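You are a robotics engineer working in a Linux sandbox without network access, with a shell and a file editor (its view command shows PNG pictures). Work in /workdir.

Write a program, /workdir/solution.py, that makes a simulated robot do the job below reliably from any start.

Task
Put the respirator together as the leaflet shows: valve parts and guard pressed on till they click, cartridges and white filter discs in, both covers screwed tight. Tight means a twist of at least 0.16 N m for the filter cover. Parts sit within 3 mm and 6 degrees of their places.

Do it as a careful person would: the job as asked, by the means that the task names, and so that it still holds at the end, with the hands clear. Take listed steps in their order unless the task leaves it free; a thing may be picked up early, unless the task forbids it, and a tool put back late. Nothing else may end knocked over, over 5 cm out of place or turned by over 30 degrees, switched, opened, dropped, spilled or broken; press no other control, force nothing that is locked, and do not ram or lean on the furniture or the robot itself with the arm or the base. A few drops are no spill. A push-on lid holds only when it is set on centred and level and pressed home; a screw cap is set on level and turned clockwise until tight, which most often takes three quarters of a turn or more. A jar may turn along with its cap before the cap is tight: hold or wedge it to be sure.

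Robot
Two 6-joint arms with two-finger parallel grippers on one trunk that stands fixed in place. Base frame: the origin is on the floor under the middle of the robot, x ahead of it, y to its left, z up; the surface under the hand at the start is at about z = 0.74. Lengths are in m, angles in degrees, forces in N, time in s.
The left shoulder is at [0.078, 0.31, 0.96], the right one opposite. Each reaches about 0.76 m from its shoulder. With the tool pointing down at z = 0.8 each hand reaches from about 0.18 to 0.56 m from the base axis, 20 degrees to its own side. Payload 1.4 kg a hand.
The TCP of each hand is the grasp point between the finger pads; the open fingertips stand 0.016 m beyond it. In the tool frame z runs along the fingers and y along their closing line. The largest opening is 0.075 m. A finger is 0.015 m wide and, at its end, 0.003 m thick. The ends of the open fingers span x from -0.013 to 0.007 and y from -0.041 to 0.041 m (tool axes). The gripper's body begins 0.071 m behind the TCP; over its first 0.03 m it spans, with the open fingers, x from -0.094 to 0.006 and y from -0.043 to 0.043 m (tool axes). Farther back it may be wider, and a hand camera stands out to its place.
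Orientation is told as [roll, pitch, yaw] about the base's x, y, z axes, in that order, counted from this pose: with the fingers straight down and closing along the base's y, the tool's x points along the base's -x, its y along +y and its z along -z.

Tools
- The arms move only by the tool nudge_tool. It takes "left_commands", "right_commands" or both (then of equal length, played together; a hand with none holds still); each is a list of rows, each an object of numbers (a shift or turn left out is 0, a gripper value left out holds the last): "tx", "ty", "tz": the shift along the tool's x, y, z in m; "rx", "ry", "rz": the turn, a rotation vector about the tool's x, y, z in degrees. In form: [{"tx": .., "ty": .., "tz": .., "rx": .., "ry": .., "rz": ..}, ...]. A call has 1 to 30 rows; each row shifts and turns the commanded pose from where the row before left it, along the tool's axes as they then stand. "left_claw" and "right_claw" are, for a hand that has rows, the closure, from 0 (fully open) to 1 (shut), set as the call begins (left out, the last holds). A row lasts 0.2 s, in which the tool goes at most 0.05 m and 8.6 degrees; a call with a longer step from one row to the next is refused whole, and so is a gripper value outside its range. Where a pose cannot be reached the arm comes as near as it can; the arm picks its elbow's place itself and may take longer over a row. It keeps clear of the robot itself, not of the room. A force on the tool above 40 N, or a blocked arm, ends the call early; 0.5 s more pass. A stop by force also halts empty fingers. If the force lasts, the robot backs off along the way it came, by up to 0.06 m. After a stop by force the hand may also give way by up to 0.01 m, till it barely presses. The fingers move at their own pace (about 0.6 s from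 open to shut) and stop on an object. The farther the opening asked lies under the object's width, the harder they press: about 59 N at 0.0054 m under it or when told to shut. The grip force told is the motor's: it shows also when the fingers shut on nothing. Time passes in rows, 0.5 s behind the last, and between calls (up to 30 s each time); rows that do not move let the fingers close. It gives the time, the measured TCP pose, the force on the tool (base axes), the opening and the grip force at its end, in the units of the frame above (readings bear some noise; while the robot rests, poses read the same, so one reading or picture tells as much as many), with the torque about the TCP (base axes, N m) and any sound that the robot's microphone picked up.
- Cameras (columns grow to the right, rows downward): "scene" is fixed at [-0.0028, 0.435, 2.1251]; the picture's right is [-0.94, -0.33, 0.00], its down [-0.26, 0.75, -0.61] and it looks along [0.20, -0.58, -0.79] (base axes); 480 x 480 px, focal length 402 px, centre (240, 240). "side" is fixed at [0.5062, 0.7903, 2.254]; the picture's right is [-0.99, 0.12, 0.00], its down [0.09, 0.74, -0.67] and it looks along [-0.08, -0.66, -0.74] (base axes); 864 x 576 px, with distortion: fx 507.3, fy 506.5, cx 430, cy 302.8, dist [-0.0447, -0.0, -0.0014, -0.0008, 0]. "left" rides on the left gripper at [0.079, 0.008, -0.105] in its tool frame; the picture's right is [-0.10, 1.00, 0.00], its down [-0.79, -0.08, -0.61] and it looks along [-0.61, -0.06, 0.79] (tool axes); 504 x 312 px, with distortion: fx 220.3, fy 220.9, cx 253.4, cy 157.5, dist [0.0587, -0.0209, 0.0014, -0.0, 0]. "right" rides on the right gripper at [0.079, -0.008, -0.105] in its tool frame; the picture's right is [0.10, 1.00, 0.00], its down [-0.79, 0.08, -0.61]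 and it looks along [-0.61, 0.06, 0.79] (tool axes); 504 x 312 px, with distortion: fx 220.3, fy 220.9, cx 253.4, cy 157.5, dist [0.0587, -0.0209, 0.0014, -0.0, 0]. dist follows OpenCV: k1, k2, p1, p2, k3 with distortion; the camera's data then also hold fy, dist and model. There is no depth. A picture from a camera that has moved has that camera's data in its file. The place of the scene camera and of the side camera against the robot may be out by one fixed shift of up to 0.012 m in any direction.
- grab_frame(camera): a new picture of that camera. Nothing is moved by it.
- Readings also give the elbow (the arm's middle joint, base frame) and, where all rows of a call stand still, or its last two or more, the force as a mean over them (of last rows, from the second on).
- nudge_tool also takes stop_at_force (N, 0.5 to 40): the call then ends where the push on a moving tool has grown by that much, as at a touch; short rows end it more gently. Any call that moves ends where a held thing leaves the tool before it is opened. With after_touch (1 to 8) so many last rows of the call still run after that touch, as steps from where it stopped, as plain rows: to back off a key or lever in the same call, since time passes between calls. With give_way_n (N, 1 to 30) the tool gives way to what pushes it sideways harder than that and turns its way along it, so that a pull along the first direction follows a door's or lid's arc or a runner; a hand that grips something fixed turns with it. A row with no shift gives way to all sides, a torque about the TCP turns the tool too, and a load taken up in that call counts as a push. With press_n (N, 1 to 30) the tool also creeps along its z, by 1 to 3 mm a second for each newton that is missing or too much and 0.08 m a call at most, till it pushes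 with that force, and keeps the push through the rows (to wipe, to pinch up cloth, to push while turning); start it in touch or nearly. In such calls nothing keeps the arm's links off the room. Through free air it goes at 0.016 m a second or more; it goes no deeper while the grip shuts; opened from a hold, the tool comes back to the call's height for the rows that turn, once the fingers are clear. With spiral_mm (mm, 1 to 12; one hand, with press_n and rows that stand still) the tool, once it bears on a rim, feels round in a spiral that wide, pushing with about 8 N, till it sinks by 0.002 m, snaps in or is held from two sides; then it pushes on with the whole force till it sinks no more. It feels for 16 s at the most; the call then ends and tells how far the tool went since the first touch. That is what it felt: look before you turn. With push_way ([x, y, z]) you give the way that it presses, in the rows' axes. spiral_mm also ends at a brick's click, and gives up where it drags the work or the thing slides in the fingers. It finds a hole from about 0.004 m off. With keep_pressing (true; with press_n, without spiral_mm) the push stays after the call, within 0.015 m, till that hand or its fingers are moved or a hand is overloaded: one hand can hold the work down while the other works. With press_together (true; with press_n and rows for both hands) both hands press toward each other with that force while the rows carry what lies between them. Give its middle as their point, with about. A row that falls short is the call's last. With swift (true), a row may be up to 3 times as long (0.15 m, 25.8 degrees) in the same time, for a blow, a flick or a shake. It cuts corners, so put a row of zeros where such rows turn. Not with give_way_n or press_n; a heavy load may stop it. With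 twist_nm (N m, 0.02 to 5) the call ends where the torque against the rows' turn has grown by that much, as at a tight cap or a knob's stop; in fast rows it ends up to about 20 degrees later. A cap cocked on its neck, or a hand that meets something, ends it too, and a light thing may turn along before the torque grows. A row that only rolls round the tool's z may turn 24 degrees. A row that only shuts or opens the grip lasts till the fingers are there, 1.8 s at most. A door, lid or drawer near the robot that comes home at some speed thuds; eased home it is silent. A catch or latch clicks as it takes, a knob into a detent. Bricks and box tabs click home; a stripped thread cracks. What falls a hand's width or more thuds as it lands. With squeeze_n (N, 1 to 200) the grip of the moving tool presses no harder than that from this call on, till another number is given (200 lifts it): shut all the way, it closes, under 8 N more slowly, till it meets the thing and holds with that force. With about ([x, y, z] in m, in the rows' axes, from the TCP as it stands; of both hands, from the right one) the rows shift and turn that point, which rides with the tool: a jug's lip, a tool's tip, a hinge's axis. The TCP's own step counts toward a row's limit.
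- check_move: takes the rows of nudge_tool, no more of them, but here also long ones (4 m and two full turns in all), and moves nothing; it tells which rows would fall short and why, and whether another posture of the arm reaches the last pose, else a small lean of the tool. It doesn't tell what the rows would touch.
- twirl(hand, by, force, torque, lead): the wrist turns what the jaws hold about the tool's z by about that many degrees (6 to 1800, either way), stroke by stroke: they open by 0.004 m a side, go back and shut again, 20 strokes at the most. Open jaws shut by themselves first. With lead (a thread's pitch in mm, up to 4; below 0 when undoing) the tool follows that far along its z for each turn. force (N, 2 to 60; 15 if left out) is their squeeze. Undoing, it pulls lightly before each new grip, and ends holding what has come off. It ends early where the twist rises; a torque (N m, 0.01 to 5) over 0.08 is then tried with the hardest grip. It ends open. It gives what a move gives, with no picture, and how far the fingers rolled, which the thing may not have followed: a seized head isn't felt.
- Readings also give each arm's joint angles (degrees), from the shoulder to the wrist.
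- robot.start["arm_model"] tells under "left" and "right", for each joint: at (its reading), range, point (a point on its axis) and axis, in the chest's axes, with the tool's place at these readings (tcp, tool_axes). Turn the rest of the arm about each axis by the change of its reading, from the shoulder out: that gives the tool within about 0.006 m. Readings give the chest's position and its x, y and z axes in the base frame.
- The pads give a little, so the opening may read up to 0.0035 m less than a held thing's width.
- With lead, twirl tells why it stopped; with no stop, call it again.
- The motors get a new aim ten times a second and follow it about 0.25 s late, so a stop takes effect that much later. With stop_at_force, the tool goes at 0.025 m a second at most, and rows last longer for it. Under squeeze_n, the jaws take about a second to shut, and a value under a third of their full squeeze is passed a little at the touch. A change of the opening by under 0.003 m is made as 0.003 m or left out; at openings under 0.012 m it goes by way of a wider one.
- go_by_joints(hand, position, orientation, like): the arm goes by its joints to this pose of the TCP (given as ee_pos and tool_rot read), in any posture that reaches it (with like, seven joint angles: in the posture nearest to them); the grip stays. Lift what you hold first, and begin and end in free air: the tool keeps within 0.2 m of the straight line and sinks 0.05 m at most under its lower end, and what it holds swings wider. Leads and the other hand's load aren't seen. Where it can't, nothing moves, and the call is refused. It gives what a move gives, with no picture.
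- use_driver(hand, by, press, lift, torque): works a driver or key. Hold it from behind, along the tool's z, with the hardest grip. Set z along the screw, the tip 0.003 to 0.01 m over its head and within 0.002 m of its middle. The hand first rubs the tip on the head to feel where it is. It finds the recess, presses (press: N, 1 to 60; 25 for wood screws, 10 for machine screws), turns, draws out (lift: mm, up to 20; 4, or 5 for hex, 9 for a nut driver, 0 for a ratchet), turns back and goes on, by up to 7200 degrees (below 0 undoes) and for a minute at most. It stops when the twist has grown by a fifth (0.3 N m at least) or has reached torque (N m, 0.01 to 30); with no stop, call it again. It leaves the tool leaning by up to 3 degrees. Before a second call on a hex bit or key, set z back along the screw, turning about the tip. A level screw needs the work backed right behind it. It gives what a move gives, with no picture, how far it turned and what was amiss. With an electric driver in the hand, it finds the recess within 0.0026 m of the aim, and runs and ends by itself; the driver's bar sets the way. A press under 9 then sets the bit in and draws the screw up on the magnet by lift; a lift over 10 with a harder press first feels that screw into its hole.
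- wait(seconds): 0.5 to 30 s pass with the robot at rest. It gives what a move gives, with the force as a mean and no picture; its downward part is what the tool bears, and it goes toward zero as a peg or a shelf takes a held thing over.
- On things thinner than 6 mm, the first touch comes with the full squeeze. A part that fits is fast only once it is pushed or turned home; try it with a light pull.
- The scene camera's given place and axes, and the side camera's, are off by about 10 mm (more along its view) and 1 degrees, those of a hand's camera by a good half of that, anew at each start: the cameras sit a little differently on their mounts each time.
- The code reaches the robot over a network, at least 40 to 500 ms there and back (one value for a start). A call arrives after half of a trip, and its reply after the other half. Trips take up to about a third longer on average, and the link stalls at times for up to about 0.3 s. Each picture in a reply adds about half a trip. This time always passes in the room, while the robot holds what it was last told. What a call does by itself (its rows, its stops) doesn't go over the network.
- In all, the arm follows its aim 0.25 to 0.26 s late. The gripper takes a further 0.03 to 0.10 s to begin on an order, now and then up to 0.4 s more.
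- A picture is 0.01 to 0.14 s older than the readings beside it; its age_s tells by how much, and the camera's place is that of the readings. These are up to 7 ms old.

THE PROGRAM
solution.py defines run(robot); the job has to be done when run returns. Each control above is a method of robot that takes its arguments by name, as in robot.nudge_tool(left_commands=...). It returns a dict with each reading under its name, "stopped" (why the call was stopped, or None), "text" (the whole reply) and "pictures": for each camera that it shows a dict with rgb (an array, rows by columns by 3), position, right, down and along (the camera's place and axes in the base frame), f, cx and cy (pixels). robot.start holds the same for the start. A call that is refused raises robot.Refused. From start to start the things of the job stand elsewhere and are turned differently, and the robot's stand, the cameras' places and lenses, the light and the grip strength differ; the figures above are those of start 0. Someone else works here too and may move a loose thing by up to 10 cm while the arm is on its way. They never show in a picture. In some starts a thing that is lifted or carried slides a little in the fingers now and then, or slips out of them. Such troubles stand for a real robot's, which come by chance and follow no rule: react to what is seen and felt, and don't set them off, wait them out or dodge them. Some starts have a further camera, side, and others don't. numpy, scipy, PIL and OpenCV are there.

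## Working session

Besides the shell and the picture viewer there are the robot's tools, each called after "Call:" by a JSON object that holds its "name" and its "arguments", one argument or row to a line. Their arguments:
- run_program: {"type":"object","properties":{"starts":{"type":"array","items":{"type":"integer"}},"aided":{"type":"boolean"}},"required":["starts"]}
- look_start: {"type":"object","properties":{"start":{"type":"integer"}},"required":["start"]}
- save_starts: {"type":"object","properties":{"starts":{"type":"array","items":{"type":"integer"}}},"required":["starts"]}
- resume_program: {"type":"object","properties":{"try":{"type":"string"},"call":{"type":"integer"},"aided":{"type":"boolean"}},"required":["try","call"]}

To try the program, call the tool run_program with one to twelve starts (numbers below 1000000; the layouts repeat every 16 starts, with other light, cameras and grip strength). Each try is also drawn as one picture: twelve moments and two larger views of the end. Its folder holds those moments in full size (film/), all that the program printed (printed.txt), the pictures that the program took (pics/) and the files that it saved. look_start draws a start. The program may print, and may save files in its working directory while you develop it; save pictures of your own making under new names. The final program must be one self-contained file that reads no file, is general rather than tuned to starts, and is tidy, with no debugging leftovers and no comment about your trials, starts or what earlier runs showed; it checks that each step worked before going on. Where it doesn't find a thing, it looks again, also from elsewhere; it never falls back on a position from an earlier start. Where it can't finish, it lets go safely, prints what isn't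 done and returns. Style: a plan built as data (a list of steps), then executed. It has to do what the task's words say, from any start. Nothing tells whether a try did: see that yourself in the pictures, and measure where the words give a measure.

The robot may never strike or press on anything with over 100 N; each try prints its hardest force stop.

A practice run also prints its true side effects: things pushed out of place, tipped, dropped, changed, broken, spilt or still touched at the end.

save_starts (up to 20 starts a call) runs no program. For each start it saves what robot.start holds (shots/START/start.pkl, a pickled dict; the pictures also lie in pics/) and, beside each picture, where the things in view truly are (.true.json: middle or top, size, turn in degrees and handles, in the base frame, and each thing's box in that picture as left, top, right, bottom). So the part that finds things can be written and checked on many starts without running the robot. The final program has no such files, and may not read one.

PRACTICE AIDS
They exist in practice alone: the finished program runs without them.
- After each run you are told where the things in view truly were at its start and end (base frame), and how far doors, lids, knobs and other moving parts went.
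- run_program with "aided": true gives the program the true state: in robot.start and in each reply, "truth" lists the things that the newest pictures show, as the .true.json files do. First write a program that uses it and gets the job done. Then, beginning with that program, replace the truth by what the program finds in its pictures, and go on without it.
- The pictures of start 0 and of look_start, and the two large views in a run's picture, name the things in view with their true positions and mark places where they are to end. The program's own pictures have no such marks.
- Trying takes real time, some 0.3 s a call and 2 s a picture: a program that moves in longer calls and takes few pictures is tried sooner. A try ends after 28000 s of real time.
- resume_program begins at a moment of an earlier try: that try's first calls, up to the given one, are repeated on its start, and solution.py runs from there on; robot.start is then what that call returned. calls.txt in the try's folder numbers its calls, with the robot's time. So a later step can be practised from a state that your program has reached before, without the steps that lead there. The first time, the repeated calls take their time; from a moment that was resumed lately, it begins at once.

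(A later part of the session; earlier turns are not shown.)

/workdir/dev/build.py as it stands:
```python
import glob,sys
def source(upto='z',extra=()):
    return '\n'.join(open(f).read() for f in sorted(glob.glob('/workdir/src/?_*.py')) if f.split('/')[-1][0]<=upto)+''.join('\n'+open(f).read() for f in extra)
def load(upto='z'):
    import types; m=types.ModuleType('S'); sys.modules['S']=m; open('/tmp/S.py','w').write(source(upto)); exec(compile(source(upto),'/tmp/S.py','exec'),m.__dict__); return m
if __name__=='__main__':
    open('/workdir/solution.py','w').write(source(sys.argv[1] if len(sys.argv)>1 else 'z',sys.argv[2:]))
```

```bash
cd /workdir && cat dev/xlib.py dev/x3.py dev/x2.py dev/show.py dev/an2.py; ls; ls runs | tail -5
```

```text
TIP=np.array([-1,0,10])*MM
def look(cell,arm,first=(),last=(),tag=None,skip=(),quiet=False):
    v=cell.view(arm); out=[]
    parts=[p for p in sorted(cell.belief.parts,key=lambda p:-RADIUS[p.kind]) if p not in first and p not in last and p not in skip]
    for p in list(first)+parts+list(last):
        sh=v.measure(p)
        if sh is not None: out.append('%s:%d'%(p.kind[:3],100*sh))
        t=truth_of(cell,p)
        if t and p.parent is None and norm(t['centre']-p.middle)>0.012:
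            p.restart(Pose(np.array(t['centre'])-[0,0,HEIGHT[p.kind]/2],rot(UP*t['yaw']*DEG)),doubt(3,(12,12,1)) if t['tilt'] else doubt((2,2,0.5),(0.3,0.3,1))); out.append('RESEED %s'%v.measure(p)); cell.moved=True
    if tag or 'RESEED' in str(out): note('  look #%d'%cell.robot.n,tag or '',' '.join(out[-2:] if 'RESEED' not in str(out) else out))
    if tag: overlay(v,'v%03d_%s'%(cell.robot.n,tag))
    return v
def begin(robot):
    cell=Cell(Spy(robot)); B=cell.belief
    for h,a in cell.arms.items():
        if a.tool.pose.t[2]<0.89: a.send(still=4,opening=0.075); a.line(a.tool.pose.shifted(UP*0.05))
        a.command=read_pose(cell.reply,h); a.cell.call('go_by_joints',hand=h,position=a.reading('ee_pos'),orientation=a.reading('tool_rot'),like=a.reading('joint angles'))
        a.swing(Pose([0.24,0.42*SIDE[h],0.98],tool_axes(0,0)),opening=0.075)
    T={}
    for c in ('scene',)+HANDS:
        for t in cell.robot.grab_frame(camera=c)['truth']: T[tuple(t['centre'])]=t
    for t in T.values():
        if t['name'] in KIND:
            k=KIND[t['name']]; c=np.array(t['centre'])-[0,0,HEIGHT[k]/2]
            Part(B,k,Pose(c,rot(UP*t['yaw']*DEG)),doubt(2,(7,7,5)) if t['tilt'] else doubt((1,1,0.5),(0.3,0.3,2)))
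    for h,a in cell.arms.items():
        s=SIDE[h]
        for x,y,z,lean,yaw in ((.24,.2,.94,0,-15),(.3,.3,.94,0,15),(.4,.25,.93,5,-10),(.42,.1,.93,10,-25),(.3,.08,.94,0,-10)):
            a.swing(Pose([x,s*y,z],tool_axes(s*yaw*DEG,lean*DEG)))
            v=cell.view(a); v.measure_fingers()
            for p in sorted(B.parts,key=lambda p:-RADIUS[p.kind]): v.measure(p)
        a.swing(Pose([0.24,0.42*s,0.98],tool_axes(0,0)))
    return cell
def near(cell,kind,hand):
    return min((p for p in cell.belief.parts if p.kind==kind and p.parent is None and p.pose.t[2]<0.78),key=lambda p:norm(p.pose.t-arm_base(hand)))
def azimuth(arm,p): d=p-arm_base(arm.hand)-[0.06,0,0]; return np.arctan2(d[1],d[0])
def upright(pose): return Pose(pose.t,turn_onto(UP,pose.R[:,2]))
def state(cell,arm,part,tag):
    t=truth_of(cell,part); f=[p for p in cell.belief.parts if p.kind=='facepiece'][0]; tf=truth_of(cell,f)
    rel=part.against(f)[0]; s='%s est %s tilt %.1f'%(tag,rel.t*1000,np.degrees(np.arccos(min(1,rel.R[2,2]))))
    if t and tf:
        d=rot(-UP*tf['yaw']*DEG)@(np.array(t['centre'])-tf['centre'])+[0,0,0.039-HEIGHT[part.kind]/2]
        s+=' | true %s t%s y%s face %s %d t%s'%(d*1000,t['tilt'],t['yaw'],np.array(tf['centre'])*1000,tf['yaw'],tf['tilt'])
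    note('#%d'%cell.robot.n,s,'F',cell.reply.get(arm.hand+'_mean force',arm.reading('ft_force')),'w',arm.reading('gripper_width'),arm.reading('grip_force'))
def pick(cell,arm,part,lean,low,width,gap,squeeze=200,heading=None):
    lean*=DEG
    def goal(up=0):
        R=tool_axes(azimuth(arm,part.pose.t) if heading is None else heading*DEG,lean)
        depth=0.005*np.sin(lean)+0.015*np.cos(lean)-(R@TIP)@-UP
        return upright(part.pose)@Pose(UP*(low*MM+depth+up)-R@TIP,R)
    p=arm.tool.pose
    if p.t[2]<0.89: arm.line(Pose([*p.t[:2],0.9],p.R))
    g=goal(); arm.swing(Pose([*g.t[:2],0.9],g.R),opening=(width+2*gap)*MM); look(cell,arm,last=[part])
    top=HEIGHT[part.kind]-low*MM; way=part.pose.R[:,2]
    cell.moved=False; arm.line(goal(top+0.02)); look(cell,arm,last=[part])
    if not cell.moved: arm.line(goal(top+0.004),pace=0.3); look(cell,arm,last=[part])
    if cell.moved: return pick(cell,arm,part,lean/DEG,low,width,gap,squeeze,heading)
    arm.trim(goal(top+0.003),TIP); arm.trim(goal(),TIP,0.001)
    look(cell,arm,last=[part],tag='pre_'+part.kind); note('  at',arm.miss(goal(),TIP)*1000)
    for sq in np.atleast_1d(squeeze).tolist(): arm.send(still=9,opening=0,squeeze_n=sq); state(cell,arm,part,'closed')
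    assert arm.reading('gripper_width')>0.002
    part.hand_to(arm.tool); part.loosen(doubt((0.7,1.5,0.7),3 if part.kind=='seat' else 0.7)); arm.held=part
    look(cell,arm,last=[part])
    p=arm.tool.pose; arm.line(Pose([*p.t[:2],0.9],p.R)); part.loosen(doubt(0.4,0.3))
    look(cell,arm,last=[part],tag='held_'+part.kind); note('  in hand',part.local.t*1000,part.local.R[:,2]*57.3); state(cell,arm,part,'lifted')
def over(cell,arm,at,z,heading=None):
    """tool pose that puts the held part's foot at face-frame point at[:2], z (mm)"""
    f=[p for p in cell.belief.parts if p.kind=='facepiece'][0]; part=arm.held
    c=f.pose(np.r_[at[:2],z]*MM); axis=part.local.R[:,2]
    R=tool_axes(azimuth(arm,c) if heading is None else heading*DEG,np.arctan2(-axis[0],-axis[2])); R=turn_onto(R@axis,UP)@R
    return Pose(c-R@part.local.t,R)
def bring(cell,arm,at,z,heading=None):
    part=arm.held; f=[p for p in cell.belief.parts if p.kind=='facepiece'][0]
    g=over(cell,arm,at,z,heading); arm.swing(Pose([*g.t[:2],0.91],g.R)); look(cell,arm,last=[part,f])
    arm.line(over(cell,arm,at,z+15,heading)); look(cell,arm,last=[part,f])
    arm.line(over(cell,arm,at,z,heading),pace=0.2); look(cell,arm,last=[part,f])
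    for i in range(2):
        arm.trim(over(cell,arm,at,z,heading),part.local.t); look(cell,arm,last=[part,f],tag='over_'+part.kind if i else None)
    state(cell,arm,part,'over')
def lower(cell,arm,at,zs,heading=None):
    part=arm.held; f=[p for p in cell.belief.parts if p.kind=='facepiece'][0]
    for z in zs:
        m=arm.trim(over(cell,arm,at,z,heading),part.local.t,tries=3); f.loosen(doubt((1,1,0.2),(0.3,0.3,1))); part.loosen(doubt(0.4,0.3))
        look(cell,arm,last=[part,f],quiet=True); state(cell,arm,part,'to %g'%z)
        if m[2]<-0.003: break
def press(cell,arm,forces,tag=None):
    part=arm.held; f=[p for p in cell.belief.parts if p.kind=='facepiece'][0]; q=arm.tool.q; F0=0
    for F in forces:
        why=arm.send([arm.pushing(q,part.local.t,-UP*x) for x in np.linspace(F0,F,4)[1:]],still=3); F0=F; heard=cell.reply.get('heard')
        f.loosen(doubt((1,1,0.2),(0.3,0.3,1))); part.loosen(doubt(0.4,0.3)); arm.tool.loosen(doubt(1,0.3))
        look(cell,arm,last=[part,f],tag=tag if F==forces[-1] else None,quiet=True); state(cell,arm,part,'press %g'%F)
        if why or heard: break
    arm.send([arm.pushing(arm.tool.q,part.local.t,-UP*x) for x in np.linspace(F0,0,4)[1:]],still=3)
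def resync(cell,part):
    f=[p for p in cell.belief.parts if p.kind=='facepiece'][0]; t=truth_of(cell,part); tf=truth_of(cell,f)
    if t and tf:
        f.restart(Pose(np.array(tf['centre'])-[0,0,0.039],rot(UP*tf['yaw']*DEG)),doubt((1,1,0.3),(0.3,0.3,1)))
        d=rot(-UP*tf['yaw']*DEG)@(np.array(t['centre'])-tf['centre'])+[0,0,0.039-HEIGHT[part.kind]/2]
        part.restart(Pose(d,rot(UP*(t['yaw']-tf['yaw'])*DEG)),doubt(0.7,0.5),f)
def release(cell,arm,opening):
    part=arm.held; f=[p for p in cell.belief.parts if p.kind=='facepiece'][0]
    arm.send([forward(arm.hand,arm.tool.q)[0]],still=3); part.hand_to(f); part.loosen(doubt(2,3)); arm.held=None
    arm.send(still=4,opening=opening*MM); f.loosen(doubt((1,1,0.2),(0.3,0.3,1))); look(cell,arm,last=[f,part]); state(cell,arm,part,'opened')
    p=arm.tool.pose; arm.line(Pose([*p.t[:2],0.9],p.R),pace=0.4); cell.view(arm); resync(cell,part); look(cell,arm,last=[f,part],tag='done_'+part.kind); state(cell,arm,part,'left')

def park(arm): arm.swing(Pose([0.24,0.42*SIDE[arm.hand],0.98],tool_axes(0,0)))
def face(cell): return [p for p in cell.belief.parts if p.kind=='facepiece'][0]
def true_rel(cell,part):
    t=truth_of(cell,part); tf=truth_of(cell,face(cell))
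    return (rot(-UP*tf['yaw']*DEG)@(np.array(t['centre'])-tf['centre'])+[0,0,0.039-HEIGHT[part.kind]/2])*1000
def quick(robot):
    """begin without the survey's park moves for resumed runs"""
    return begin(robot)
def mounted(cell,kind,at):
    c=face(cell).pose(at*MM); return min((p for p in cell.belief.parts if p.kind==kind),key=lambda p:norm((p.pose.t-c)[:2]))
def rep(cell,arm,tag):
    R=cell.robot; r0=cell.reply; T=R.seen; h=arm.hand; o=OTHER[h]
    f=[t for t in T if 'facep' in t['name']][0]; c=min([t for t in T if 'cover' in t['name']],key=lambda t:norm(np.array(t['centre'])-arm.tool.pose.t))
    lag=np.degrees(inverse(h,arm.command)[0]-arm.tool.q)
    note('#%d'%R.n,tag,'face',np.array(f['centre'])*1000,f['yaw'],'t',f['tilt'],'z',round(c['centre'][2]*1000-748-16.5,1),'rel',(c['yaw']-f['yaw']+180)%360-180,'| yaw',r0[h+'_tool_rot'][2],'Tz',r0[h+'_torque'][2],'F',r0.get(h+'_mean force',r0[h+'_ft_force']),'Fo',r0[o+'_ft_force'],'To',r0[o+'_torque'],'lag',lag,(r0['stopped'] or '')[:30],r0.get('heard') or '')
def fork(cell,arm,at,other,lean=50):
    f=face(cell)
    def goal(back):
        c=f.pose(np.r_[at[:2],64]*MM); d=f.pose(other*MM)-c; R=tool_axes(np.arctan2(d[1],d[0]),lean*DEG)
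        return Pose(c-R@(TIP-[0,0,0.004])-R[:,2]*back,R)
    arm.swing(goal(0.07).shifted(UP*0.04),opening=0.075); look(cell,arm,last=[f]); arm.line(goal(0.05)); look(cell,arm,last=[f]); arm.line(goal(0),pace=0.2); look(cell,arm,last=[f],tag='fork'); note('fork miss',arm.miss(goal(0),TIP)*1000)
def on_cover(cell,arm,at,heading,lean,z):
    c=face(cell).pose(np.r_[at[:2],z]*MM); R=tool_axes(azimuth(arm,c)+heading*DEG,lean*DEG); return Pose(c-R@TIP,R)
def arc(cell,arm,h0,h1,centre,lean,push,step=5,**kw):
    az=azimuth(arm,centre); cmds=[]; q0=arm.tool.q; lag=np.zeros(6)
    n=int(np.ceil(abs(h1-h0)/step))
    for h in np.linspace(h0,h1,n+1)[1:]:
        R=tool_axes(az+h*DEG,lean*DEG); q=arm.tool.joints_for(Pose(centre-R@TIP,R))[0]
        lag=np.clip(lag+(q-q0)*2,-JOINT_LAG,JOINT_LAG); q0=q
        cmds.append(arm.pushing(q+lag,TIP,-UP*push))
    return arm.send(cmds,still=3,**kw)
def run(robot):
    cell=begin(robot); a=cell.arms['right']; b=cell.arms['left']; out=[]
    try:
        b.swing(Pose([0.36,0.14,1.0],tool_axes(-85*DEG,35*DEG)))
        for op in (0.075,0.012):
            for h,lean in ((90,0),(0,0),(-70,0),(90,75)):
                a.swing(Pose([0.38,-0.12 if lean==0 else -0.06,0.88],tool_axes(h*DEG,lean*DEG if lean==0 else 50*DEG)),opening=op,still=4); v=cell.view(b)
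                out.append((v.rgb.astype(np.uint8),v.focal,v.centre,v.dist,(v.camera.pose.inv()@a.tool.pose).t,(v.camera.pose.inv()@a.tool.pose).R,a.tool.opening))
        pickle.dump(out,open('hand.pkl','wb')); park(a); park(b)
        res=[]
        for x in (0.16,0.20,0.24,0.28,0.32):
          for y in (0,-0.1,-0.2,-0.3,-0.4,-0.48):
            row=''
            for h,lean in ((0,0),(0,15),(70,5),(-70,5)):
                c=np.array([x,y,0.765]); g=Pose(c,tool_axes(azimuth(a,c)+h*DEG,lean*DEG)); rows=[]; cur=a.command
                for goal in (g.shifted(UP*0.13),g):
                    m=cur.step_to(goal); rows.append(dict(zip(ROW_KEYS,np.r_[m[:3]@cur.R,m[3:]@cur.R/DEG].tolist()))); cur=goal
                t=cell.robot.robot.check_move(right_commands=rows)['text']; res.append((x,y,h,lean,t))
        pickle.dump(res,open('body.pkl','wb'))
    finally: cell.robot.save()
def run(robot):
    cell=begin(robot); a=cell.arms['right']; b=cell.arms['left']; f=face(cell); at=CUP_AT[0]
    try:
        p=mounted(cell,'cover',at)
        for x in cell.belief.parts:
            if x is not f and x.pose.t[2]>0.79: x.hand_to(f)
        fork(cell,b,CUP_AT[1],CUP_AT[0],55); A=10; Z=-80
        a.swing(on_cover(cell,a,at,A,5,150)); look(cell,a,last=[f,p]); a.line(on_cover(cell,a,at,A,5,120)); look(cell,a,last=[f,p]); a.trim(on_cover(cell,a,at,A,5,116),TIP)
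        for k in range(7):
            a.trim(on_cover(cell,a,at,A,5,95),TIP,0.001,tries=4); a.send(still=5,opening=0,squeeze_n=30); f.loosen(doubt((1,1,.2),(.3,.3,2))); p.loosen(doubt((0,0,1),0)); look(cell,a,last=[f,p]); rep(cell,a,'closed')
            c=a.tool.pose(TIP); done=False
            for h in range(A,Z,-10):
                why=arc(cell,a,h,h-10,c,5,4); cell.view(a); rep(cell,a,'turn')
                if why or cell.reply.get('heard') or abs(a.reading('torque')[2])>1.5: done=True; break
            if done: break
            a.send([forward(a.hand,a.tool.q)[0]],still=2); a.send(still=3,opening=0.075); f.loosen(doubt((3,3,.2),(.3,.3,5))); look(cell,a,last=[f,p],tag='open'); rep(cell,a,'open')
            arc(cell,a,Z,A,f.pose(np.r_[at[:2],95]*MM),5,0,step=7); f.loosen(doubt((1,1,.2),(.3,.3,2))); look(cell,a,last=[f,p]); rep(cell,a,'back')
    finally: cell.robot.save()
import sys,cv2,pickle,glob,numpy as np
# usage: show.py run cols scale x,y,w,h(upright coords) idx...
run,cols,sc,box=sys.argv[1],int(sys.argv[2]),float(sys.argv[3]),list(map(int,sys.argv[4].split(',')))
L=pickle.load(open(glob.glob(f'/workdir/runs/{run}*/log.pkl')[0],'rb')); ims=[]
for a in sys.argv[5:]:
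    b=box
    if ':' in a: a,bb=a.split(':'); b=list(map(int,bb.split(',')))+box[2:]
    i=int(a)
    while L[i][0]!='grab_frame': i+=1
    p=list(L[i][2]['pictures'].values())[0]['rgb']
    if not isinstance(p,np.ndarray): p=cv2.imdecode(np.frombuffer(p,np.uint8),1)
    im=p[::-1,::-1,::-1][b[1]:b[1]+b[3],b[0]:b[0]+b[2]]
    im=cv2.resize((255*(im/255.)**0.75).astype(np.uint8),None,fx=sc,fy=sc,interpolation=cv2.INTER_CUBIC); cv2.putText(im,str(i),(4,14),0,0.5,(0,0,255),1); ims.append(im)
while len(ims)%cols: ims.append(np.zeros_like(ims[0]))
cv2.imwrite('/workdir/dev/a.png',np.vstack([np.hstack(ims[i:i+cols]) for i in range(0,len(ims),cols)]))
import pickle,glob,sys,numpy as np
for r in sys.argv[1:]:
    L=pickle.load(open(glob.glob(f'/workdir/runs/{r}*/log.pkl')[0],'rb')); last=None; print('==',r)
    for i,(n,kw,rep) in enumerate(L):
        T=rep.get('truth') or []
        f=[t for t in T if 'facep' in t['name']]
        if not f: continue
        f=f[0]; a=np.radians(f['yaw']); R=np.array([[np.cos(a),np.sin(a),0],[-np.sin(a),np.cos(a),0],[0,0,1]]); o=[]
        for k,h in (('white',3),('cover',16.5)):
            for t in T:
                if k in t['name'] and t['centre'][2]>0.8:
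                    d=R@(np.array(t['centre'])-f['centre'])*1000+[-48,-10.5,39-h]
                    if np.hypot(*d[:2])<8: o.append('%s %.0f,%.0f,%.0f'%(k[0],*d)+(' y%d'%((t['yaw']-f['yaw'])%360) if k=='cover' else ''))
        s='f%d '%f['yaw']+' '.join(o)
        if s!=last and len(o)>1: print(i,s,end=' | ')
        last=s
    print()
dev
pics
runs
shots
solution.py
src
start0
023_start1
024_start1
025_start1
026_start1
027_start12
```

View /workdir/start0/pics/000_side.png

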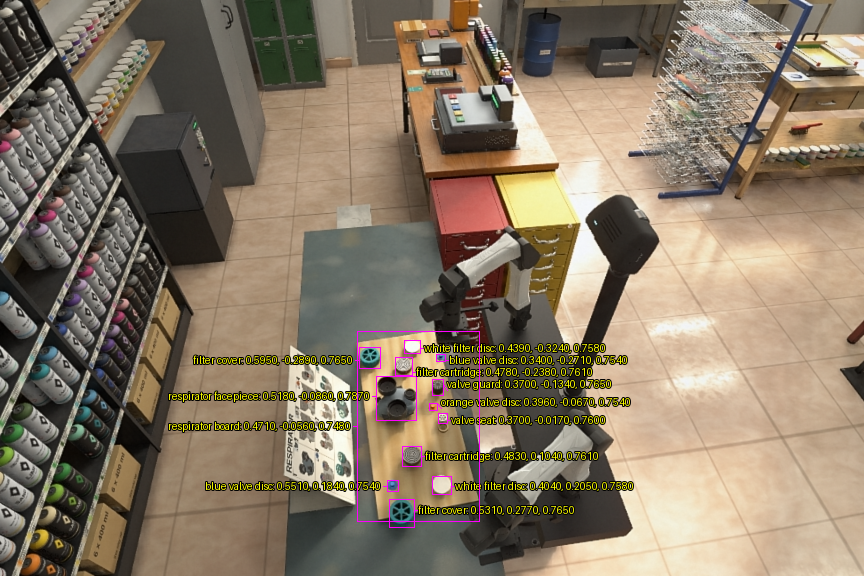

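```bash
cd /workdir && ls runs/026_start1 runs/024_start1 | head -40; for r in runs/0[12]*; do echo $r $(wc -l < $r/log.txt 2>/dev/null); done; python3 - <<'E'
import pickle
L=pickle.load(open('/workdir/runs/026_start1/log.pkl','rb'))
n,k,r=[x for x in L if x[0]=='grab_frame'][-1]
print([x for x in r.keys()]); print(r['truth'][:3])
E
```

```text
runs/024_start1:
calls.txt
film
film.png
log.pkl
log.txt
pics
printed.txt
solution.py
v037_fork.jpg
v070_open.jpg
v093_open.jpg

runs/026_start1:
calls.txt
film
film.png
log.pkl
log.txt
pics
printed.txt
solution.py
v039_fork.jpg
v076_open.jpg
v102_open.jpg
v128_open.jpg
v157_open.jpg
v184_open.jpg
v213_open.jpg
v242_open.jpg
runs/010_start12
runs/010_start13
runs/010_start14
runs/010_start15
runs/011_start1
runs/011_start4
runs/012_start1 115
runs/013_start1 47
runs/014_start1 36
runs/015_start1 23
runs/016_start1 86
runs/017_start1 83
runs/018_start1 9
runs/019_start1 41
runs/020_start1 21
runs/021_start1 5
runs/022_start1 24
runs/023_start1 39
runs/024_start1 24
runs/025_start1 67
runs/026_start1 94
runs/027_start12 0
['stopped', 'text', 'taken', 'truth', 'pictures']
[{'name': 'respirator facepiece', 'centre': [0.325, -0.182, 0.787], 'size': [0.16, 0.143, 0.078], 'yaw': -78.0, 'tilt': 0, 'foot_top_z': [0.748, 0.826]}, {'name': 'filter cartridge', 'centre': [0.257, -0.056, 0.759], 'size': [0.058, 0.058, 0.026], 'yaw': 174.0, 'tilt': 12, 'foot_top_z': [0.739, 0.778]}, {'name': 'white filter disc', 'centre': [0.364, 0.114, 0.758], 'size': [0.057, 0.057, 0.006], 'yaw': -88.0, 'tilt': 0, 'foot_top_z': [0.755, 0.761]}]bash: runs/010_start12/log.txt: No such file or directory
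bash: runs/010_start13/log.txt: No such file or directory
bash: runs/010_start14/log.txt: No such file or directory
bash: runs/010_start15/log.txt: No such file or directory
bash: runs/011_start1/log.txt: No such file or directory
bash: runs/011_start4/log.txt: No such file or directory
```

```bash
cd /workdir && cut -c1-200 runs/016_start1/log.txt | head -70
```

```text
  look #39 pre_seat car:78 sea:97
  at [ 0.2 -1.2 -0.5]
#40 closed est [-100.7 -130.9   -0.3] tilt 5.7 | true [-101.7 -131.5    1. ] t5 y-15.0 face [ 472. -148.  787.] -88 t0 F [-0.73, -0.46, 1.42] w 0.0286 49.8
  look #43 held_seat blu:100 sea:94
  in hand [ 0.8 -0.1 24. ] [-11.5  -0.1 -56.1]
#43 lifted est [ -99.6 -132.6  128.1] tilt 6.8 | true [ -99.7 -133.6  130. ] t5 y-15.0 face [ 472. -148.  787.] -88 t0 F [-0.1, 0.7, -2.0] w 0.0286 50.0
  look #56 over_seat sea:80 fac:81
#56 over est [  0.1 -52.   59.5] tilt 0.8 | true [  1.1 -54.1  62. ] t2 y-34.0 face [ 472. -148.  787.] -88 t0 F [4.0, 1.9, -1.1] w 0.0286 50.6
#60 to 55 est [ -0.3 -50.9  54.5] tilt 1.1 | true [  0.1 -53.   57. ] t2 y-34.0 face [ 472. -148.  787.] -88 t0 F [3.6, 0.7, -1.0] w 0.0286 49.8
#64 to 50 est [ -1.  -49.3  51. ] tilt 1.4 | true [  0.2 -52.   54. ] t2 y-34.0 face [ 472. -148.  787.] -88 t0 F [-1.5, 0.0, 2.9] w 0.0286 49.6
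#66 press 10 est [ -1.  -49.3  50.3] tilt 1.5 | true [  0.2 -52.   53. ] t2 y-34.0 face [ 471. -148.  787.] -88 t0 F [-0.66, -0.46, 7.91] w 0.0286 50.0
#68 press 15 est [ -1.2 -49.2  49.9] tilt 1.7 | true [  0.2 -52.   53. ] t2 y-34.0 face [ 471. -148.  787.] -88 t0 F [0.08, 0.58, 13.46] w 0.0286 50.2
#70 press 20 est [ -1.4 -48.6  49.5] tilt 1.8 | true [  0.2 -52.   53. ] t2 y-34.0 face [ 471. -148.  787.] -88 t0 F [0.88, 0.3, 18.82] w 0.0286 50.5
   #71 nudge_tool {'heard': 'snap'}
#72 press 25 est [ -1.8 -48.1  48.5] tilt 1.6 | true [ -0.7 -52.   51. ] t1 y-34.0 face [ 471. -148.  788.] -87 t1 F [0.63, 0.55, 22.03] w 0.0286 50.1
#76 opened est [ -2.1 -47.   48.8] tilt 0.8 | true [ -0.7 -51.   52. ] t0 y-34.0 face [ 471. -148.  787.] -87 t0 F [-1.26, -0.46, 0.08] w 0.0416 0.1
  look #79 done_seat fac:76 sea:98
#79 left est [ -0.4 -50.8  51.1] tilt 0.6 | true [ -0.7 -51.   52. ] t0 y-34.0 face [ 471. -148.  787.] -87 t0 F [5.1, 2.1, -1.7] w 0.0416 0.0
  look #88 pre_orange gua:98 ora:94
  at [-0.2 -0.1 -1.2]
#89 closed est [  -1.5 -148.    -1.1] tilt 0.7 | true [  -2.8 -148.1   -0. ] t0 y-88.0 face [ 471. -148.  787.] -87 t0 F [-1.24, -0.37, 1.54] w 0.0056 16.8
  look #92 held_orange sea:100 ora:0
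  in hand [ 1.2 -0.  18.7] [-11.5   0.1 -56.1]
#92 lifted est [   1.8 -152.5  130.1] tilt 0.7 | true [   0.  -152.2  132. ] t0 y-88.0 face [ 471. -148.  787.] -87 t0 F [-1.0, -1.1, -3.0] w 0.0056 16.9
  look #109 over_orange ora:100 fac:83
#109 over est [ -0.1 -51.4  77.3] tilt 0.7 | true [ -0.7 -51.   79. ] t1 y-95.0 face [ 471. -148.  787.] -87 t0 F [-3.3, -1.1, 0.6] w 0.0122 16.8
#113 to 74 est [  0.5 -52.6  73.8] tilt 0.5 | true [ -0.7 -52.   75. ] t1 y-94.0 face [ 471. -148.  787.] -87 t0 F [-3.0, -1.2, 0.4] w 0.0122 16.7
#116 to 71 est [  0.1 -51.7  71.9] tilt 0.4 | true [ -0.6 -50.   73. ] t1 y-94.0 face [ 471. -148.  787.] -87 t0 F [-1.9, -0.2, 1.3] w 0.0122 16.6
#120 to 68 est [  0.3 -52.4  67.5] tilt 0.7 | true [ -0.7 -52.   68. ] t1 y-94.0 face [ 472. -148.  787.] -87 t0 F [-4.7, -1.9, 3.7] w 0.0122 16.6
#124 to 65 est [  0.3 -52.4  67.6] tilt 0.7 | true [ -0.7 -51.   68. ] t1 y-94.0 face [ 472. -148.  787.] -87 t0 F [-2.8, -2.2, 4.4] w 0.0122 16.5
#128 to 62 est [  0.1 -52.1  67. ] tilt 1.0 | true [ -0.7 -51.   68. ] t1 y-94.0 face [ 472. -148.  787.] -87 t0 F [-5.2, -2.6, 9.4] w 0.0122 16.4
#130 press 4 est [  0.2 -52.2  67. ] tilt 0.8 | true [ -0.7 -51.   68. ] t1 y-94.0 face [ 472. -148.  787.] -87 t0 F [3.32, 1.28, 4.79] w 0.0122 16.5
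#132 press 8 est [  0.3 -52.5  67.3] tilt 0.9 | true [ -0.7 -51.   68. ] t1 y-94.0 face [ 472. -148.  787.] -87 t0 F [-2.18, -0.8, 6.9] w 0.0122 17.2
#134 press 12 est [  0.  -51.8  66.6] tilt 0.6 | true [ -0.7 -51.   68. ] t0 y-94.0 face [ 472. -148.  787.] -87 t0 F [0.74, 0.2, 11.56] w 0.0122 16.6
#136 press 16 est [  0.  -51.7  66.2] tilt 0.7 | true [ -0.7 -51.   68. ] t0 y-93.0 face [ 472. -148.  787.] -87 t0 F [-0.29, -0.01, 14.51] w 0.0122 17.0
   #137 nudge_tool {'heard': 'snap'}
#138 press 20 est [  0.2 -52.2  64.7] tilt 0.7 | true [ -0.7 -52.   67. ] t0 y-93.0 face [ 472. -148.  787.] -87 t0 F [1.88, 1.03, 18.94] w 0.0122 16.8
#142 opened est [ -0.6 -51.3  64.9] tilt 2.5 | true [ -0.7 -52.   67. ] t0 y-93.0 face [ 472. -148.  787.] -87 t0 F [-1.17, -0.43, 0.25] w 0.0241 0.1
  look #145 done_orange fac:74 ora:100
#145 left est [ -0.1 -51.8  67. ] tilt 0.1 | true [ -0.7 -52.   67. ] t0 y-93.0 face [ 472. -148.  787.] -87 t0 F [-4.8, -0.7, -3.1] w 0.0241 0.1
  look #149  cov:63 cov:67 car:88 car:44 whi:95 sea:66 ora:100 gua:4 RESEED 0.922077922077922
  look #168 pre_guard blu:100 gua:89
  at [ 1.  -0.2  0.3]
#169 closed est [ 117.3 -146.3   -1.1] tilt 0.3 | true [ 116.5 -146.3   -0. ] t0 y89.0 face [ 472. -148.  787.] -87 t0 F [-0.61, -0.29, 0.18] w 0.0387 50.3
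  look #172 held_guard ora:88 gua:100
  in hand [ 2.5  0.  33.6] [-10.5  -0.1 -56.3]
#172 lifted est [ 117.8 -148.5  115.4] tilt 0.2 | true [ 116.3 -149.3  116. ] t0 y89.0 face [ 472. -148.  787.] -87 t0 F [0.1, -0.6, -2.4] w 0.0387 50.5
  look #183 over_guard gua:84 fac:82
#183 over est [  0.4 -51.8  80.7] tilt 0.5 | true [ -0.7 -52.   82. ] t1 y106.0 face [ 472. -148.  787.] -87 t0 F [1.3, 0.7, -1.0] w 0.0387 49.8
#187 to 74 est [  0.2 -51.7  74. ] tilt 0.4 | true [ -0.7 -52.   75. ] t1 y106.0 face [ 472. -148.  787.] -87 t0 F [-2.1, -0.6, 0.6] w 0.0387 49.9
#191 to 68 est [  0.9 -53.5  66.9] tilt 1.0 | true [ -0.8 -53.   68. ] t2 y106.0 face [ 472. -148.  787.] -87 t0 F [-3.6, -1.9, -0.2] w 0.0387 49.9
#195 to 62 est [  0.3 -51.8  61.2] tilt 0.8 | true [ -0.7 -52.   62. ] t2 y106.0 face [ 472. -148.  787.] -87 t0 F [-0.9, -0.7, -0.2] w 0.0387 49.1
#198 to 58 est [ -0.1 -51.1  58.9] tilt 0.9 | true [ -1.7 -51.   60. ] t2 y106.0 face [ 472. -148.  787.] -87 t0 F [-4.8, -1.2, 0.3] w 0.0387 49.3
#200 to 54 est [ -0.2 -51.6  53.3] tilt 1.7 | true [ -1.7 -51.   55. ] t2 y106.0 face [ 472. -148.  787.] -87 t0 F [-3.0, -1.5, 1.1] w 0.0387 50.0
#204 to 50 est [ -0.2 -51.2  50.9] tilt 2.1 | true [  0.2 -51.   52. ] t3 y106.0 face [ 472. -147.  787.] -88 t0 F [0.0, -0.3, 2.7] w 0.0387 50.0
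#208 to 46 est [ -0.2 -50.8  50. ] tilt 2.2 | true [  0.2 -51.   51. ] t3 y106.0 face [ 472. -147.  787.] -88 t0 F [-5.2, -2.0, 6.0] w 0.0387 50.1
#210 press 5 est [ -0.1 -50.9  50.7] tilt 2.3 | true [  0.2 -51.   52. ] t3 y106.0 face [ 472. -147.  787.] -88 t0 F [1.4, 0.63, 4.77] w 0.0387 49.7
#212 press 10 est [ -0.2 -50.8  49.8] tilt 2.1 | true [  0.2 -51.   51. ] t3 y106.0 face [ 472. -147.  787.] -88 t0 F [0.28, -0.15, 8.92] w 0.0387 50.0
#214 press 15 est [ -0.2 -50.7  49.6] tilt 1.9 | true [  0.2 -51.   51. ] t3 y106.0 face [ 472. -147.  787.] -88 t0 F [-2.31, -1.01, 13.31] w 0.0387 50.0
   #215 nudge_tool {'heard': 'snap'}
#216 press 20 est [  0.2 -51.9  48.9] tilt 2.0 | true [  0.2 -52.   50. ] t0 y106.0 face [ 472. -147.  787.] -88 t0 F [-0.07, -0.62, 18.13] w 0.0387 49.3
#220 opened est [  0.3 -52.   50.5] tilt 3.5 | true [  0.2 -51.   50. ] t0 y106.0 face [ 472. -147.  787.] -88 t0 F [-0.01, 0.03, -0.1] w 0.0517 0.1
  look #223 done_guard fac:75 gua:91
#223 left est [ -0.3 -51.4  49.9] tilt 0.2 | true [  0.2 -51.   50. ] t0 y106.0 face [ 472. -147.  787.] -88 t0 F [2.8, 0.8, -1.0] w 0.0517 0.0
   #224 nudge_tool {'right hand out of reach, approached as far as the arm can': "row 12 (row 12: the arm would meet the robot's body; short by 0.006 m and 1.0 degrees)"}
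   #226 nudge_tool {'right hand out of reach, approached as far as the arm can': "row 3 (row 3: the arm would meet the robot's body; short by 0.023 m and 1.0 degrees)"}
   #228 nudge_tool {'right hand out of reach, approached as far as the arm can': "row 1 (row 1: the arm would meet the robot's body; short by 0.011 m and 0.0 degrees)"}
   #230 nudge_tool {'right hand out of reach, approached as far as the arm can': "row 1 (row 1: the arm would meet the robot's body; short by 0.003 m and 0.0 degrees)"}
   #231 nudge_tool {'right hand out of reach, approached as far as the arm can': "row 1 (row 1: the arm would meet the robot's body; short by 0.036 m and 7.0 degrees)"}
   #232 nudge_tool {'right hand out of reach, approached as far as the arm can': "row 1 (row 1: the arm would meet the robot's body; short by 0.037 m and 7.0 degrees)"}
```

```bash
cd /workdir && cut -c1-230 runs/026_start1/log.txt | sed -n '1,22p;84,94p'; sed -n '/^def run/,$p' runs/016_start1/solution.py
```

```text
  look #39 fork gua:91 fac:84
fork miss [-1.2 -0.4 -0.3]
#55 closed face [ 412. -119.  787.] -68.0 t 0 z 70.5 rel 134.0 | yaw 26.2 Tz 0.0 F [-2.44, -0.61, -0.26] Fo [-0.8, 1.6, 1.6] To [0.04, 0.07, -0.06] lag [ 0.1 -0.6 -0.4  0.3 -0.3 -0. ]  
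#57 turn face [ 412. -119.  787.] -68.0 t 0 z 70.5 rel 125.0 | yaw 16.8 Tz 0.05 F [6.23, 1.71, 3.16] Fo [-1.3, 1.0, 0.6] To [0.03, 0.05, -0.02] lag [-0.1  0.3  0.9 -0.9  0.8  0.8]  
#59 turn face [ 412. -119.  787.] -68.0 t 0 z 69.5 rel 114.0 | yaw 6.5 Tz 0.07 F [4.67, 1.27, 3.56] Fo [-0.3, 1.7, 1.3] To [0.03, 0.06, -0.04] lag [-0.1  0.6  0.8 -0.4  1.   0.6]  
#61 turn face [ 412. -119.  787.] -68.0 t 0 z 69.5 rel 105.0 | yaw -3.4 Tz 0.08 F [5.19, 1.75, 3.33] Fo [-0.7, 2.2, 1.2] To [0.03, 0.05, -0.02] lag [-0.1  0.5  0.7  0.1  1.1  0.7]  
#63 turn face [ 412. -119.  787.] -69.0 t 0 z 69.5 rel 96.0 | yaw -13.4 Tz 0.07 F [2.76, 1.12, 2.8] Fo [-0.7, 1.4, 1.0] To [0.02, 0.09, -0.04] lag [0.  0.4 0.6 0.2 1.3 0.8]  
#65 turn face [ 412. -118.  787.] -69.0 t 0 z 69.5 rel 86.0 | yaw -23.4 Tz 0.09 F [3.23, 1.0, 3.05] Fo [-0.7, 0.7, 1.2] To [0.02, 0.02, -0.02] lag [-0.1  0.1  1.  -0.   1.2  0.7]  
#67 turn face [ 412. -117.  788.] -70.0 t 1 z 70.5 rel 76.0 | yaw -33.5 Tz 0.09 F [3.95, 1.25, 3.27] Fo [-0.4, 0.7, 1.1] To [0.03, 0.04, -0.06] lag [-0.2 -0.1  1.3 -0.3  1.2  0.5]  
#69 turn face [ 412. -116.  788.] -71.0 t 1 z 69.5 rel 68.0 | yaw -43.1 Tz 0.06 F [3.91, 1.63, 3.29] Fo [-0.4, 1.3, 0.8] To [0.02, 0.06, -0.03] lag [-0.1 -0.1  1.3 -0.6  1.4  0.9]  
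#71 turn face [ 412. -116.  788.] -71.0 t 1 z 69.5 rel 58.0 | yaw -53.2 Tz 0.04 F [4.67, 1.71, 3.32] Fo [-0.5, 1.5, 0.9] To [0.04, 0.03, -0.01] lag [-0.1  0.2  0.8  0.1  1.5  0.8]  
#73 turn face [ 412. -114.  788.] -73.0 t 1 z 69.5 rel 50.0 | yaw -62.9 Tz 0.13 F [4.3, 1.41, 2.6] Fo [-0.6, 1.3, 0.5] To [0.05, 0.13, -0.06] lag [-0.2 -0.   1.1 -0.1  1.4  1. ]  
  look #76 open fac:78 cov:90
#76 open face [ 412. -114.  787.] -73.0 t 0 z 69.5 rel 50.0 | yaw -62.8 Tz -0.01 F [0.62, 0.48, 0.45] Fo [-0.7, 0.2, 0.5] To [0.03, 0.03, 0.01] lag [-0.   0.1 -0.   0.   0.2  0.1]  
#78 back face [ 412. -114.  787.] -73.0 t 0 z 69.5 rel 50.0 | yaw 26.3 Tz -0.05 F [-2.64, -1.43, 0.0] Fo [0.3, 0.6, 0.2] To [0.02, 0.02, -0.01] lag [ 0.2  0.4 -0.   0.1 -0.3 -0.7]  
#81 closed face [ 412. -114.  787.] -73.0 t 0 z 69.5 rel 50.0 | yaw 26.2 Tz 0.04 F [3.44, 0.67, 0.07] Fo [-0.8, 1.2, 0.7] To [0.05, 0.04, -0.03] lag [ 0.1 -0.5 -0.2  0.3 -0.3 -0. ]  
#83 turn face [ 412. -112.  787.] -76.0 t 0 z 69.5 rel 45.0 | yaw 17.5 Tz 0.14 F [0.81, -0.02, 4.09] Fo [-0.2, 1.5, 0.1] To [-0.03, 0.04, -0.05] lag [-0.2  1.1  0.3 -0.8  0.7  0.8]  
#85 turn face [ 412. -110.  787.] -78.0 t 0 z 69.5 rel 38.0 | yaw 8.6 Tz 0.28 F [1.69, 1.79, 3.79] Fo [0.3, 0.0, 0.1] To [0.01, 0.15, -0.08] lag [-0.5  0.6  0.6 -1.4  1.1  1.8]  
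#87 turn face [ 412. -110.  787.] -79.0 t 0 z 69.5 rel 29.0 | yaw -1.1 Tz 0.34 F [3.76, 1.82, 2.78] Fo [0.3, 0.9, 0.2] To [0.06, 0.08, -0.03] lag [-0.6  0.3  0.6 -1.1  1.2  2. ]  
#89 turn face [ 408. -105.  787.] -87.0 t 0 z 69.5 rel 28.0 | yaw -10.1 Tz 0.41 F [0.24, 2.09, 2.89] Fo [0.2, 0.2, -0.6] To [-0.02, 0.19, -0.09] lag [-1.1  0.4  0.4 -2.6  2.1  2.5]  
#91 turn face [ 405. -102.  787.] -95.0 t 0 z 69.5 rel 28.0 | yaw -18.9 Tz 0.55 F [-1.58, 2.28, 2.58] Fo [1.3, 0.9, -1.1] To [-0.08, 0.11, -0.11] lag [-1.3  0.3  0.1 -3.9  3.2  3.5]  
#93 turn face [ 405. -101.  787.] -101.0 t 0 z 69.5 rel 28.0 | yaw -28.1 Tz 0.59 F [1.56, 3.36, 3.05] Fo [1.4, 1.6, -0.8] To [-0.08, 0.02, -0.16] lag [-1.4 -0.1  0.3 -4.5  3.4  4.2]  
#225 turn face [ 315. -238.  788.] -18.0 t 2 z 69.5 rel 28.0 | yaw -2.6 Tz 0.07 F [-0.18, 0.03, 3.57] Fo [-0.2, 0.5, 0.5] To [-0.01, -0.07, 0.03] lag [-0.4  0.9  0.2 -1.5 -0.2  0.8]  
#227 turn face [ 314. -231.  789.] -28.0 t 3 z 68.5 rel 28.0 | yaw -12.5 Tz 0.11 F [2.75, 0.02, 3.5] Fo [0.5, 0.0, -0.8] To [-0.02, -0.07, 0.02] lag [-0.3  0.3  0.5 -1.6 -0.1  0.9]  
#229 turn face [ 313. -223.  790.] -39.0 t 4 z 68.5 rel 29.0 | yaw -22.7 Tz 0.1 F [2.32, 0.54, 2.28] Fo [-0.8, 1.5, -0.1] To [-0.03, -0.06, 0.03] lag [-0.3  0.2  0.1 -1.8 -0.   0.7]  
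#231 turn face [ 314. -215.  792.] -49.0 t 7 z 68.5 rel 29.0 | yaw -32.7 Tz 0.1 F [2.63, -0.51, 2.82] Fo [-0.4, 0.3, 0.8] To [0.01, -0.05, 0.06] lag [-0.2  0.3  0.2 -1.8 -0.   0.7]  
#233 turn face [ 315. -208.  793.] -58.0 t 9 z 68.5 rel 28.0 | yaw -42.4 Tz 0.09 F [2.94, -0.04, 2.01] Fo [-0.7, 0.1, -0.5] To [-0.01, -0.09, -0.02] lag [-0.4  0.1  0.  -2.1 -0.3  0.8]  
#235 turn face [ 318. -200.  794.] -68.0 t 10 z 68.5 rel 29.0 | yaw -52.1 Tz 0.11 F [1.05, 0.36, 1.01] Fo [-0.2, -0.2, 0.1] To [0.03, -0.09, 0.01] lag [-0.5  0.1 -0.1 -2.2 -0.2  1. ]  
#237 turn face [ 326. -192.  795.] -78.0 t 11 z 67.5 rel 28.0 | yaw -62.4 Tz 0.1 F [3.28, 0.4, 1.3] Fo [0.5, 0.1, 0.2] To [-0.02, -0.11, 0.0] lag [-0.5 -0.1  0.1 -2.1 -0.   0.6]  
#239 turn face [ 337. -186.  796.] -88.0 t 12 z 67.5 rel 28.0 | yaw -72.4 Tz 0.09 F [2.84, 0.6, 1.11] Fo [-0.2, -0.2, 0.4] To [0.0, -0.03, 0.05] lag [-0.3 -0.2  0.1 -1.5  0.3  0.8]  
  look #242 open gua:14 fac:23 RESEED 0.6666666666666666 cov:0
#242 open face [ 325. -182.  787.] -78.0 t 0 z 69.5 rel 28.0 | yaw -72.3 Tz 0.01 F [2.14, 0.13, 0.48] Fo [-0.6, -0.6, -0.2] To [0.01, -0.05, 0.03] lag [-0.2  0.1 -0.  -0.2  0.1 -0.1]  
#244 back face [ 325. -182.  787.] -78.0 t 0 z 69.5 rel 28.0 | yaw 20.3 Tz -0.02 F [0.13, -0.45, 0.52] Fo [-0.7, -0.1, 0.6] To [0.02, -0.09, 0.03] lag [-0.1  0.3 -0.3 -0.3 -0.5 -0.9]  
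def run(robot):
    cell=begin(robot); a=cell.arms['right']
    try:
        p=near(cell,'seat','right'); pick(cell,a,p,12,7,30,8)
        bring(cell,a,PORT_AT,60); lower(cell,a,PORT_AT,[55,50]); press(cell,a,[10,15,20,25,30],'in'); release(cell,a,42)
        p=near(cell,'orange','right'); pick(cell,a,p,12,3,13,7,squeeze=15)
        bring(cell,a,PORT_AT,77); lower(cell,a,PORT_AT,[74,71,68,65,62]); press(cell,a,[4,8,12,16,20,25,30],'in'); release(cell,a,24)
        p=near(cell,'guard','right'); pick(cell,a,p,12,18,40,8)
        bring(cell,a,PORT_AT,82); lower(cell,a,PORT_AT,[74,68,62,58,54,50,46]); press(cell,a,[5,10,15,20,25,30],'in'); release(cell,a,52)
        p=near(cell,'blue','right'); pick(cell,a,p,18,3,13,7,squeeze=15)
        bring(cell,a,CUP_AT[0],82); lower(cell,a,CUP_AT[0],[72,66,62,58,54,50,46]); press(cell,a,[4,8,12,16,20,25,30],'in'); release(cell,a,22)
        p=near(cell,'cartridge','right'); pick(cell,a,p,12,17,58,7)
        bring(cell,a,CUP_AT[0],82); lower(cell,a,CUP_AT[0],[76,72,68,64,60,56]); press(cell,a,[4],'in'); release(cell,a,72)
        p=near(cell,'white','right'); pick(cell,a,p,10,-2,57,7,squeeze=6)
        bring(cell,a,CUP_AT[0],96); lower(cell,a,CUP_AT[0],[92,88,84,80]); release(cell,a,70)
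    finally: cell.robot.save()
```

```bash
cd /workdir && ls runs/026_start1/pics | head -8; ls runs/026_start1/pics | wc -l; head -c 600 runs/026_start1/calls.txt; echo; du -sh runs; df -h . | tail -1; ls shots | tr '\n' ' '; cat dev/dl.py; python3 - <<'E'
import pickle,glob,json
L=pickle.load(open('/workdir/runs/026_start1/log.pkl','rb'))
n,k,r=[x for x in L if x[0]=='grab_frame'][-1]
print({a:(type(b) if a=='rgb' else b) for a,b in list(r['pictures'].values())[0].items()}, r['taken'])
n,k,r=[x for x in L if x[0]=='nudge_tool'][-1]
print(r['text'][:1500]); print(r.keys())
for s in sorted(glob.glob('/workdir/shots/*')):
    for f in glob.glob(s+'/pics/*scene.true.json'):
        T=json.load(open(f)); T=T if isinstance(T,list) else T.get('things',T)
        print(s[-3:],[t['centre'] for t in T if 'board' in t['name']],end=';')
E
```

```text
1039_right.json
1039_right.png
1048_scene.json
1048_scene.png
1049_left.json
1049_left.png
1050_right.json
1050_right.png
206
1 3.5 s nudge_tool
2 6.4 s nudge_tool
3 6.9 s grab_frame
4 7.7 s grab_frame
5 8.4 s grab_frame
6 12.0 s nudge_tool
7 12.6 s grab_frame
8 15.2 s nudge_tool
9 15.7 s grab_frame
10 18.1 s nudge_tool
11 18.6 s grab_frame
12 21.2 s nudge_tool
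13 21.7 s grab_frame
14 24.4 s nudge_tool
15 25.0 s grab_frame
16 29.0 s nudge_tool
17 32.2 s nudge_tool
18 32.8 s grab_frame
19 35.6 s nudge_tool
20 36.2 s grab_frame
21 38.6 s nudge_tool
22 39.2 s grab_frame
23 41.8 s nudge_tool
24 42.4 s grab_frame
25 44.9 s nudge_tool
26 45.4 s grab_frame
27 49.4 s nudge_tool
28 53.5 s nudge_tool
29 54.0 s grab_frame
30 56
1.3G	runs
/dev/vda        252G  3.6G   78G   5% /
0 1 10 11 12 13 14 15 2 3 4 5 6 7 8 9 import sys,pickle,time; sys.path.insert(0,'/workdir/dev')
import build; build.load(sys.modules['__main__'].__dict__.get('UPTO','d')); from S import *
np.set_printoptions(precision=2,suppress=True,linewidth=200)
KIND={'respirator facepiece':'facepiece','valve seat':'seat','orange valve disc':'orange','valve guard':'guard','blue valve disc':'blue','filter cartridge':'cartridge','white filter disc':'white','filter cover':'cover'}
D=pickle.load(open('/workdir/dev/D.pkl','rb'))
class FT:
    def __init__(s,d,B=None):
        s.belief=B or Belief(); s.camera=Frame(s.belief,Pose(d['t'],d['R']),doubt(1,0.2)); s.hand=d["hand"]; s.q=None
def mkview(d,B=None):
    v=View(FT(d,B),d,[]); v.blind=d['blind']; return v
def px(v,X): return v.project(v.camera.pose.inv()(X))
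View.eye=property(lambda v:v.camera.pose)
{'position': array([ 0.2662, -0.2632,  0.952 ]), 'right': array([-0.4365,  0.8997,  0.006 ]), 'down': array([0.6741, 0.3226, 0.6645]), 'along': array([ 0.5959,  0.2942, -0.7472]), 'f': 220.3, 'cx': 253.4, 'cy': 157.5, 'fy': 220.9, 'dist': array([ 0.0587, -0.0209,  0.0014, -0.    ,  0.    ]), 'model': 'radial', 'age_s': 0.089, 'rgb': <class 'numpy.ndarray'>} 
time: 1982.5
left_ee_pos: [0.3966, -0.0713, 0.8304]
left_tool_rot: [-2.1, -58.0, -65.3]
left_ft_force: [-0.7, -0.1, 0.6]
left_mean force: [-0.05, 0.22, 0.09]
left_torque: [0.02, -0.09, 0.03]
left_gripper_width: 0.0751
left_grip_force: 0.0
left_joint angles: [41.8, 32.3, 0.0, 118.7, -26.1, 68.1, -13.2]
left_elbow: [0.1799, 0.193, 1.1831]
right_ee_pos: [0.3443, -0.2246, 0.8525]
right_tool_rot: [0.7, -3.8, 20.3]
right_ft_force: [0.5, -0.3, 0.5]
right_mean force: [0.13, -0.45, 0.52]
right_torque: [-0.05, 0.05, -0.02]
right_gripper_width: 0.0751
right_grip_force: 0.1
right_joint angles: [15.1, 17.3, 0.0, 114.0, 44.9, 89.0, -5.2]
right_elbow: [0.1551, -0.2738, 1.2121]
right joints allow a turn about the tool's z of: [130.0, -110.0]
chest position: [-0.0001, 0.0001, 0.9599]
chest axes: [[1.0, 0.0, 0.0], [0.0, 1.0, 0.0], [0.0, 0.0, 1.0]]
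stops so far: 1, the hardest at 42 N
dict_keys(['stopped', 'text', 'time', 'left_ee_pos', 'left_tool_rot', 'left_ft_force', 'left_mean force', 'left_torque', 'left_gripper_width', 'left_grip_force', 'left_joint angles', 'left_elbow', 'right_ee_pos', 'right_tool_rot', 'right_ft_force', 'right_mean force', 'right_torque', 'right_gripper_width', 'right_grip_force', 'right_joint angles', 'right_elbow', "right joints allow a turn about the tool's z of", 'chest position', 'chest axes', 'stops so far', 'truth', 'pictures'])
s/0 [[0.471, -0.056, 0.748]];s/1 [[0.423, -0.15, 0.748]];/10 [[0.504, -0.046, 0.748]];/11 [[0.407, -0.097, 0.748]];/12 [];/13 [[0.445, 0.015, 0.748]];/14 [[0.426, -0.044, 0.748]];/15 [[0.522, -0.095, 0.748]];s/2 [[0.47, -0.15, 0.748]];s/3 [[0.42, 0.007, 0.748]];s/4 [[0.474, 0.011, 0.748]];s/5 [[0.42, -0.1, 0.748]];s/6 [[0.415, 0.046, 0.748]];s/7 [[0.47, -0.05, 0.748]];s/8 [[0.42, -0.1, 0.748]];s/9 [[0.383, -0.093, 0.748]];
```

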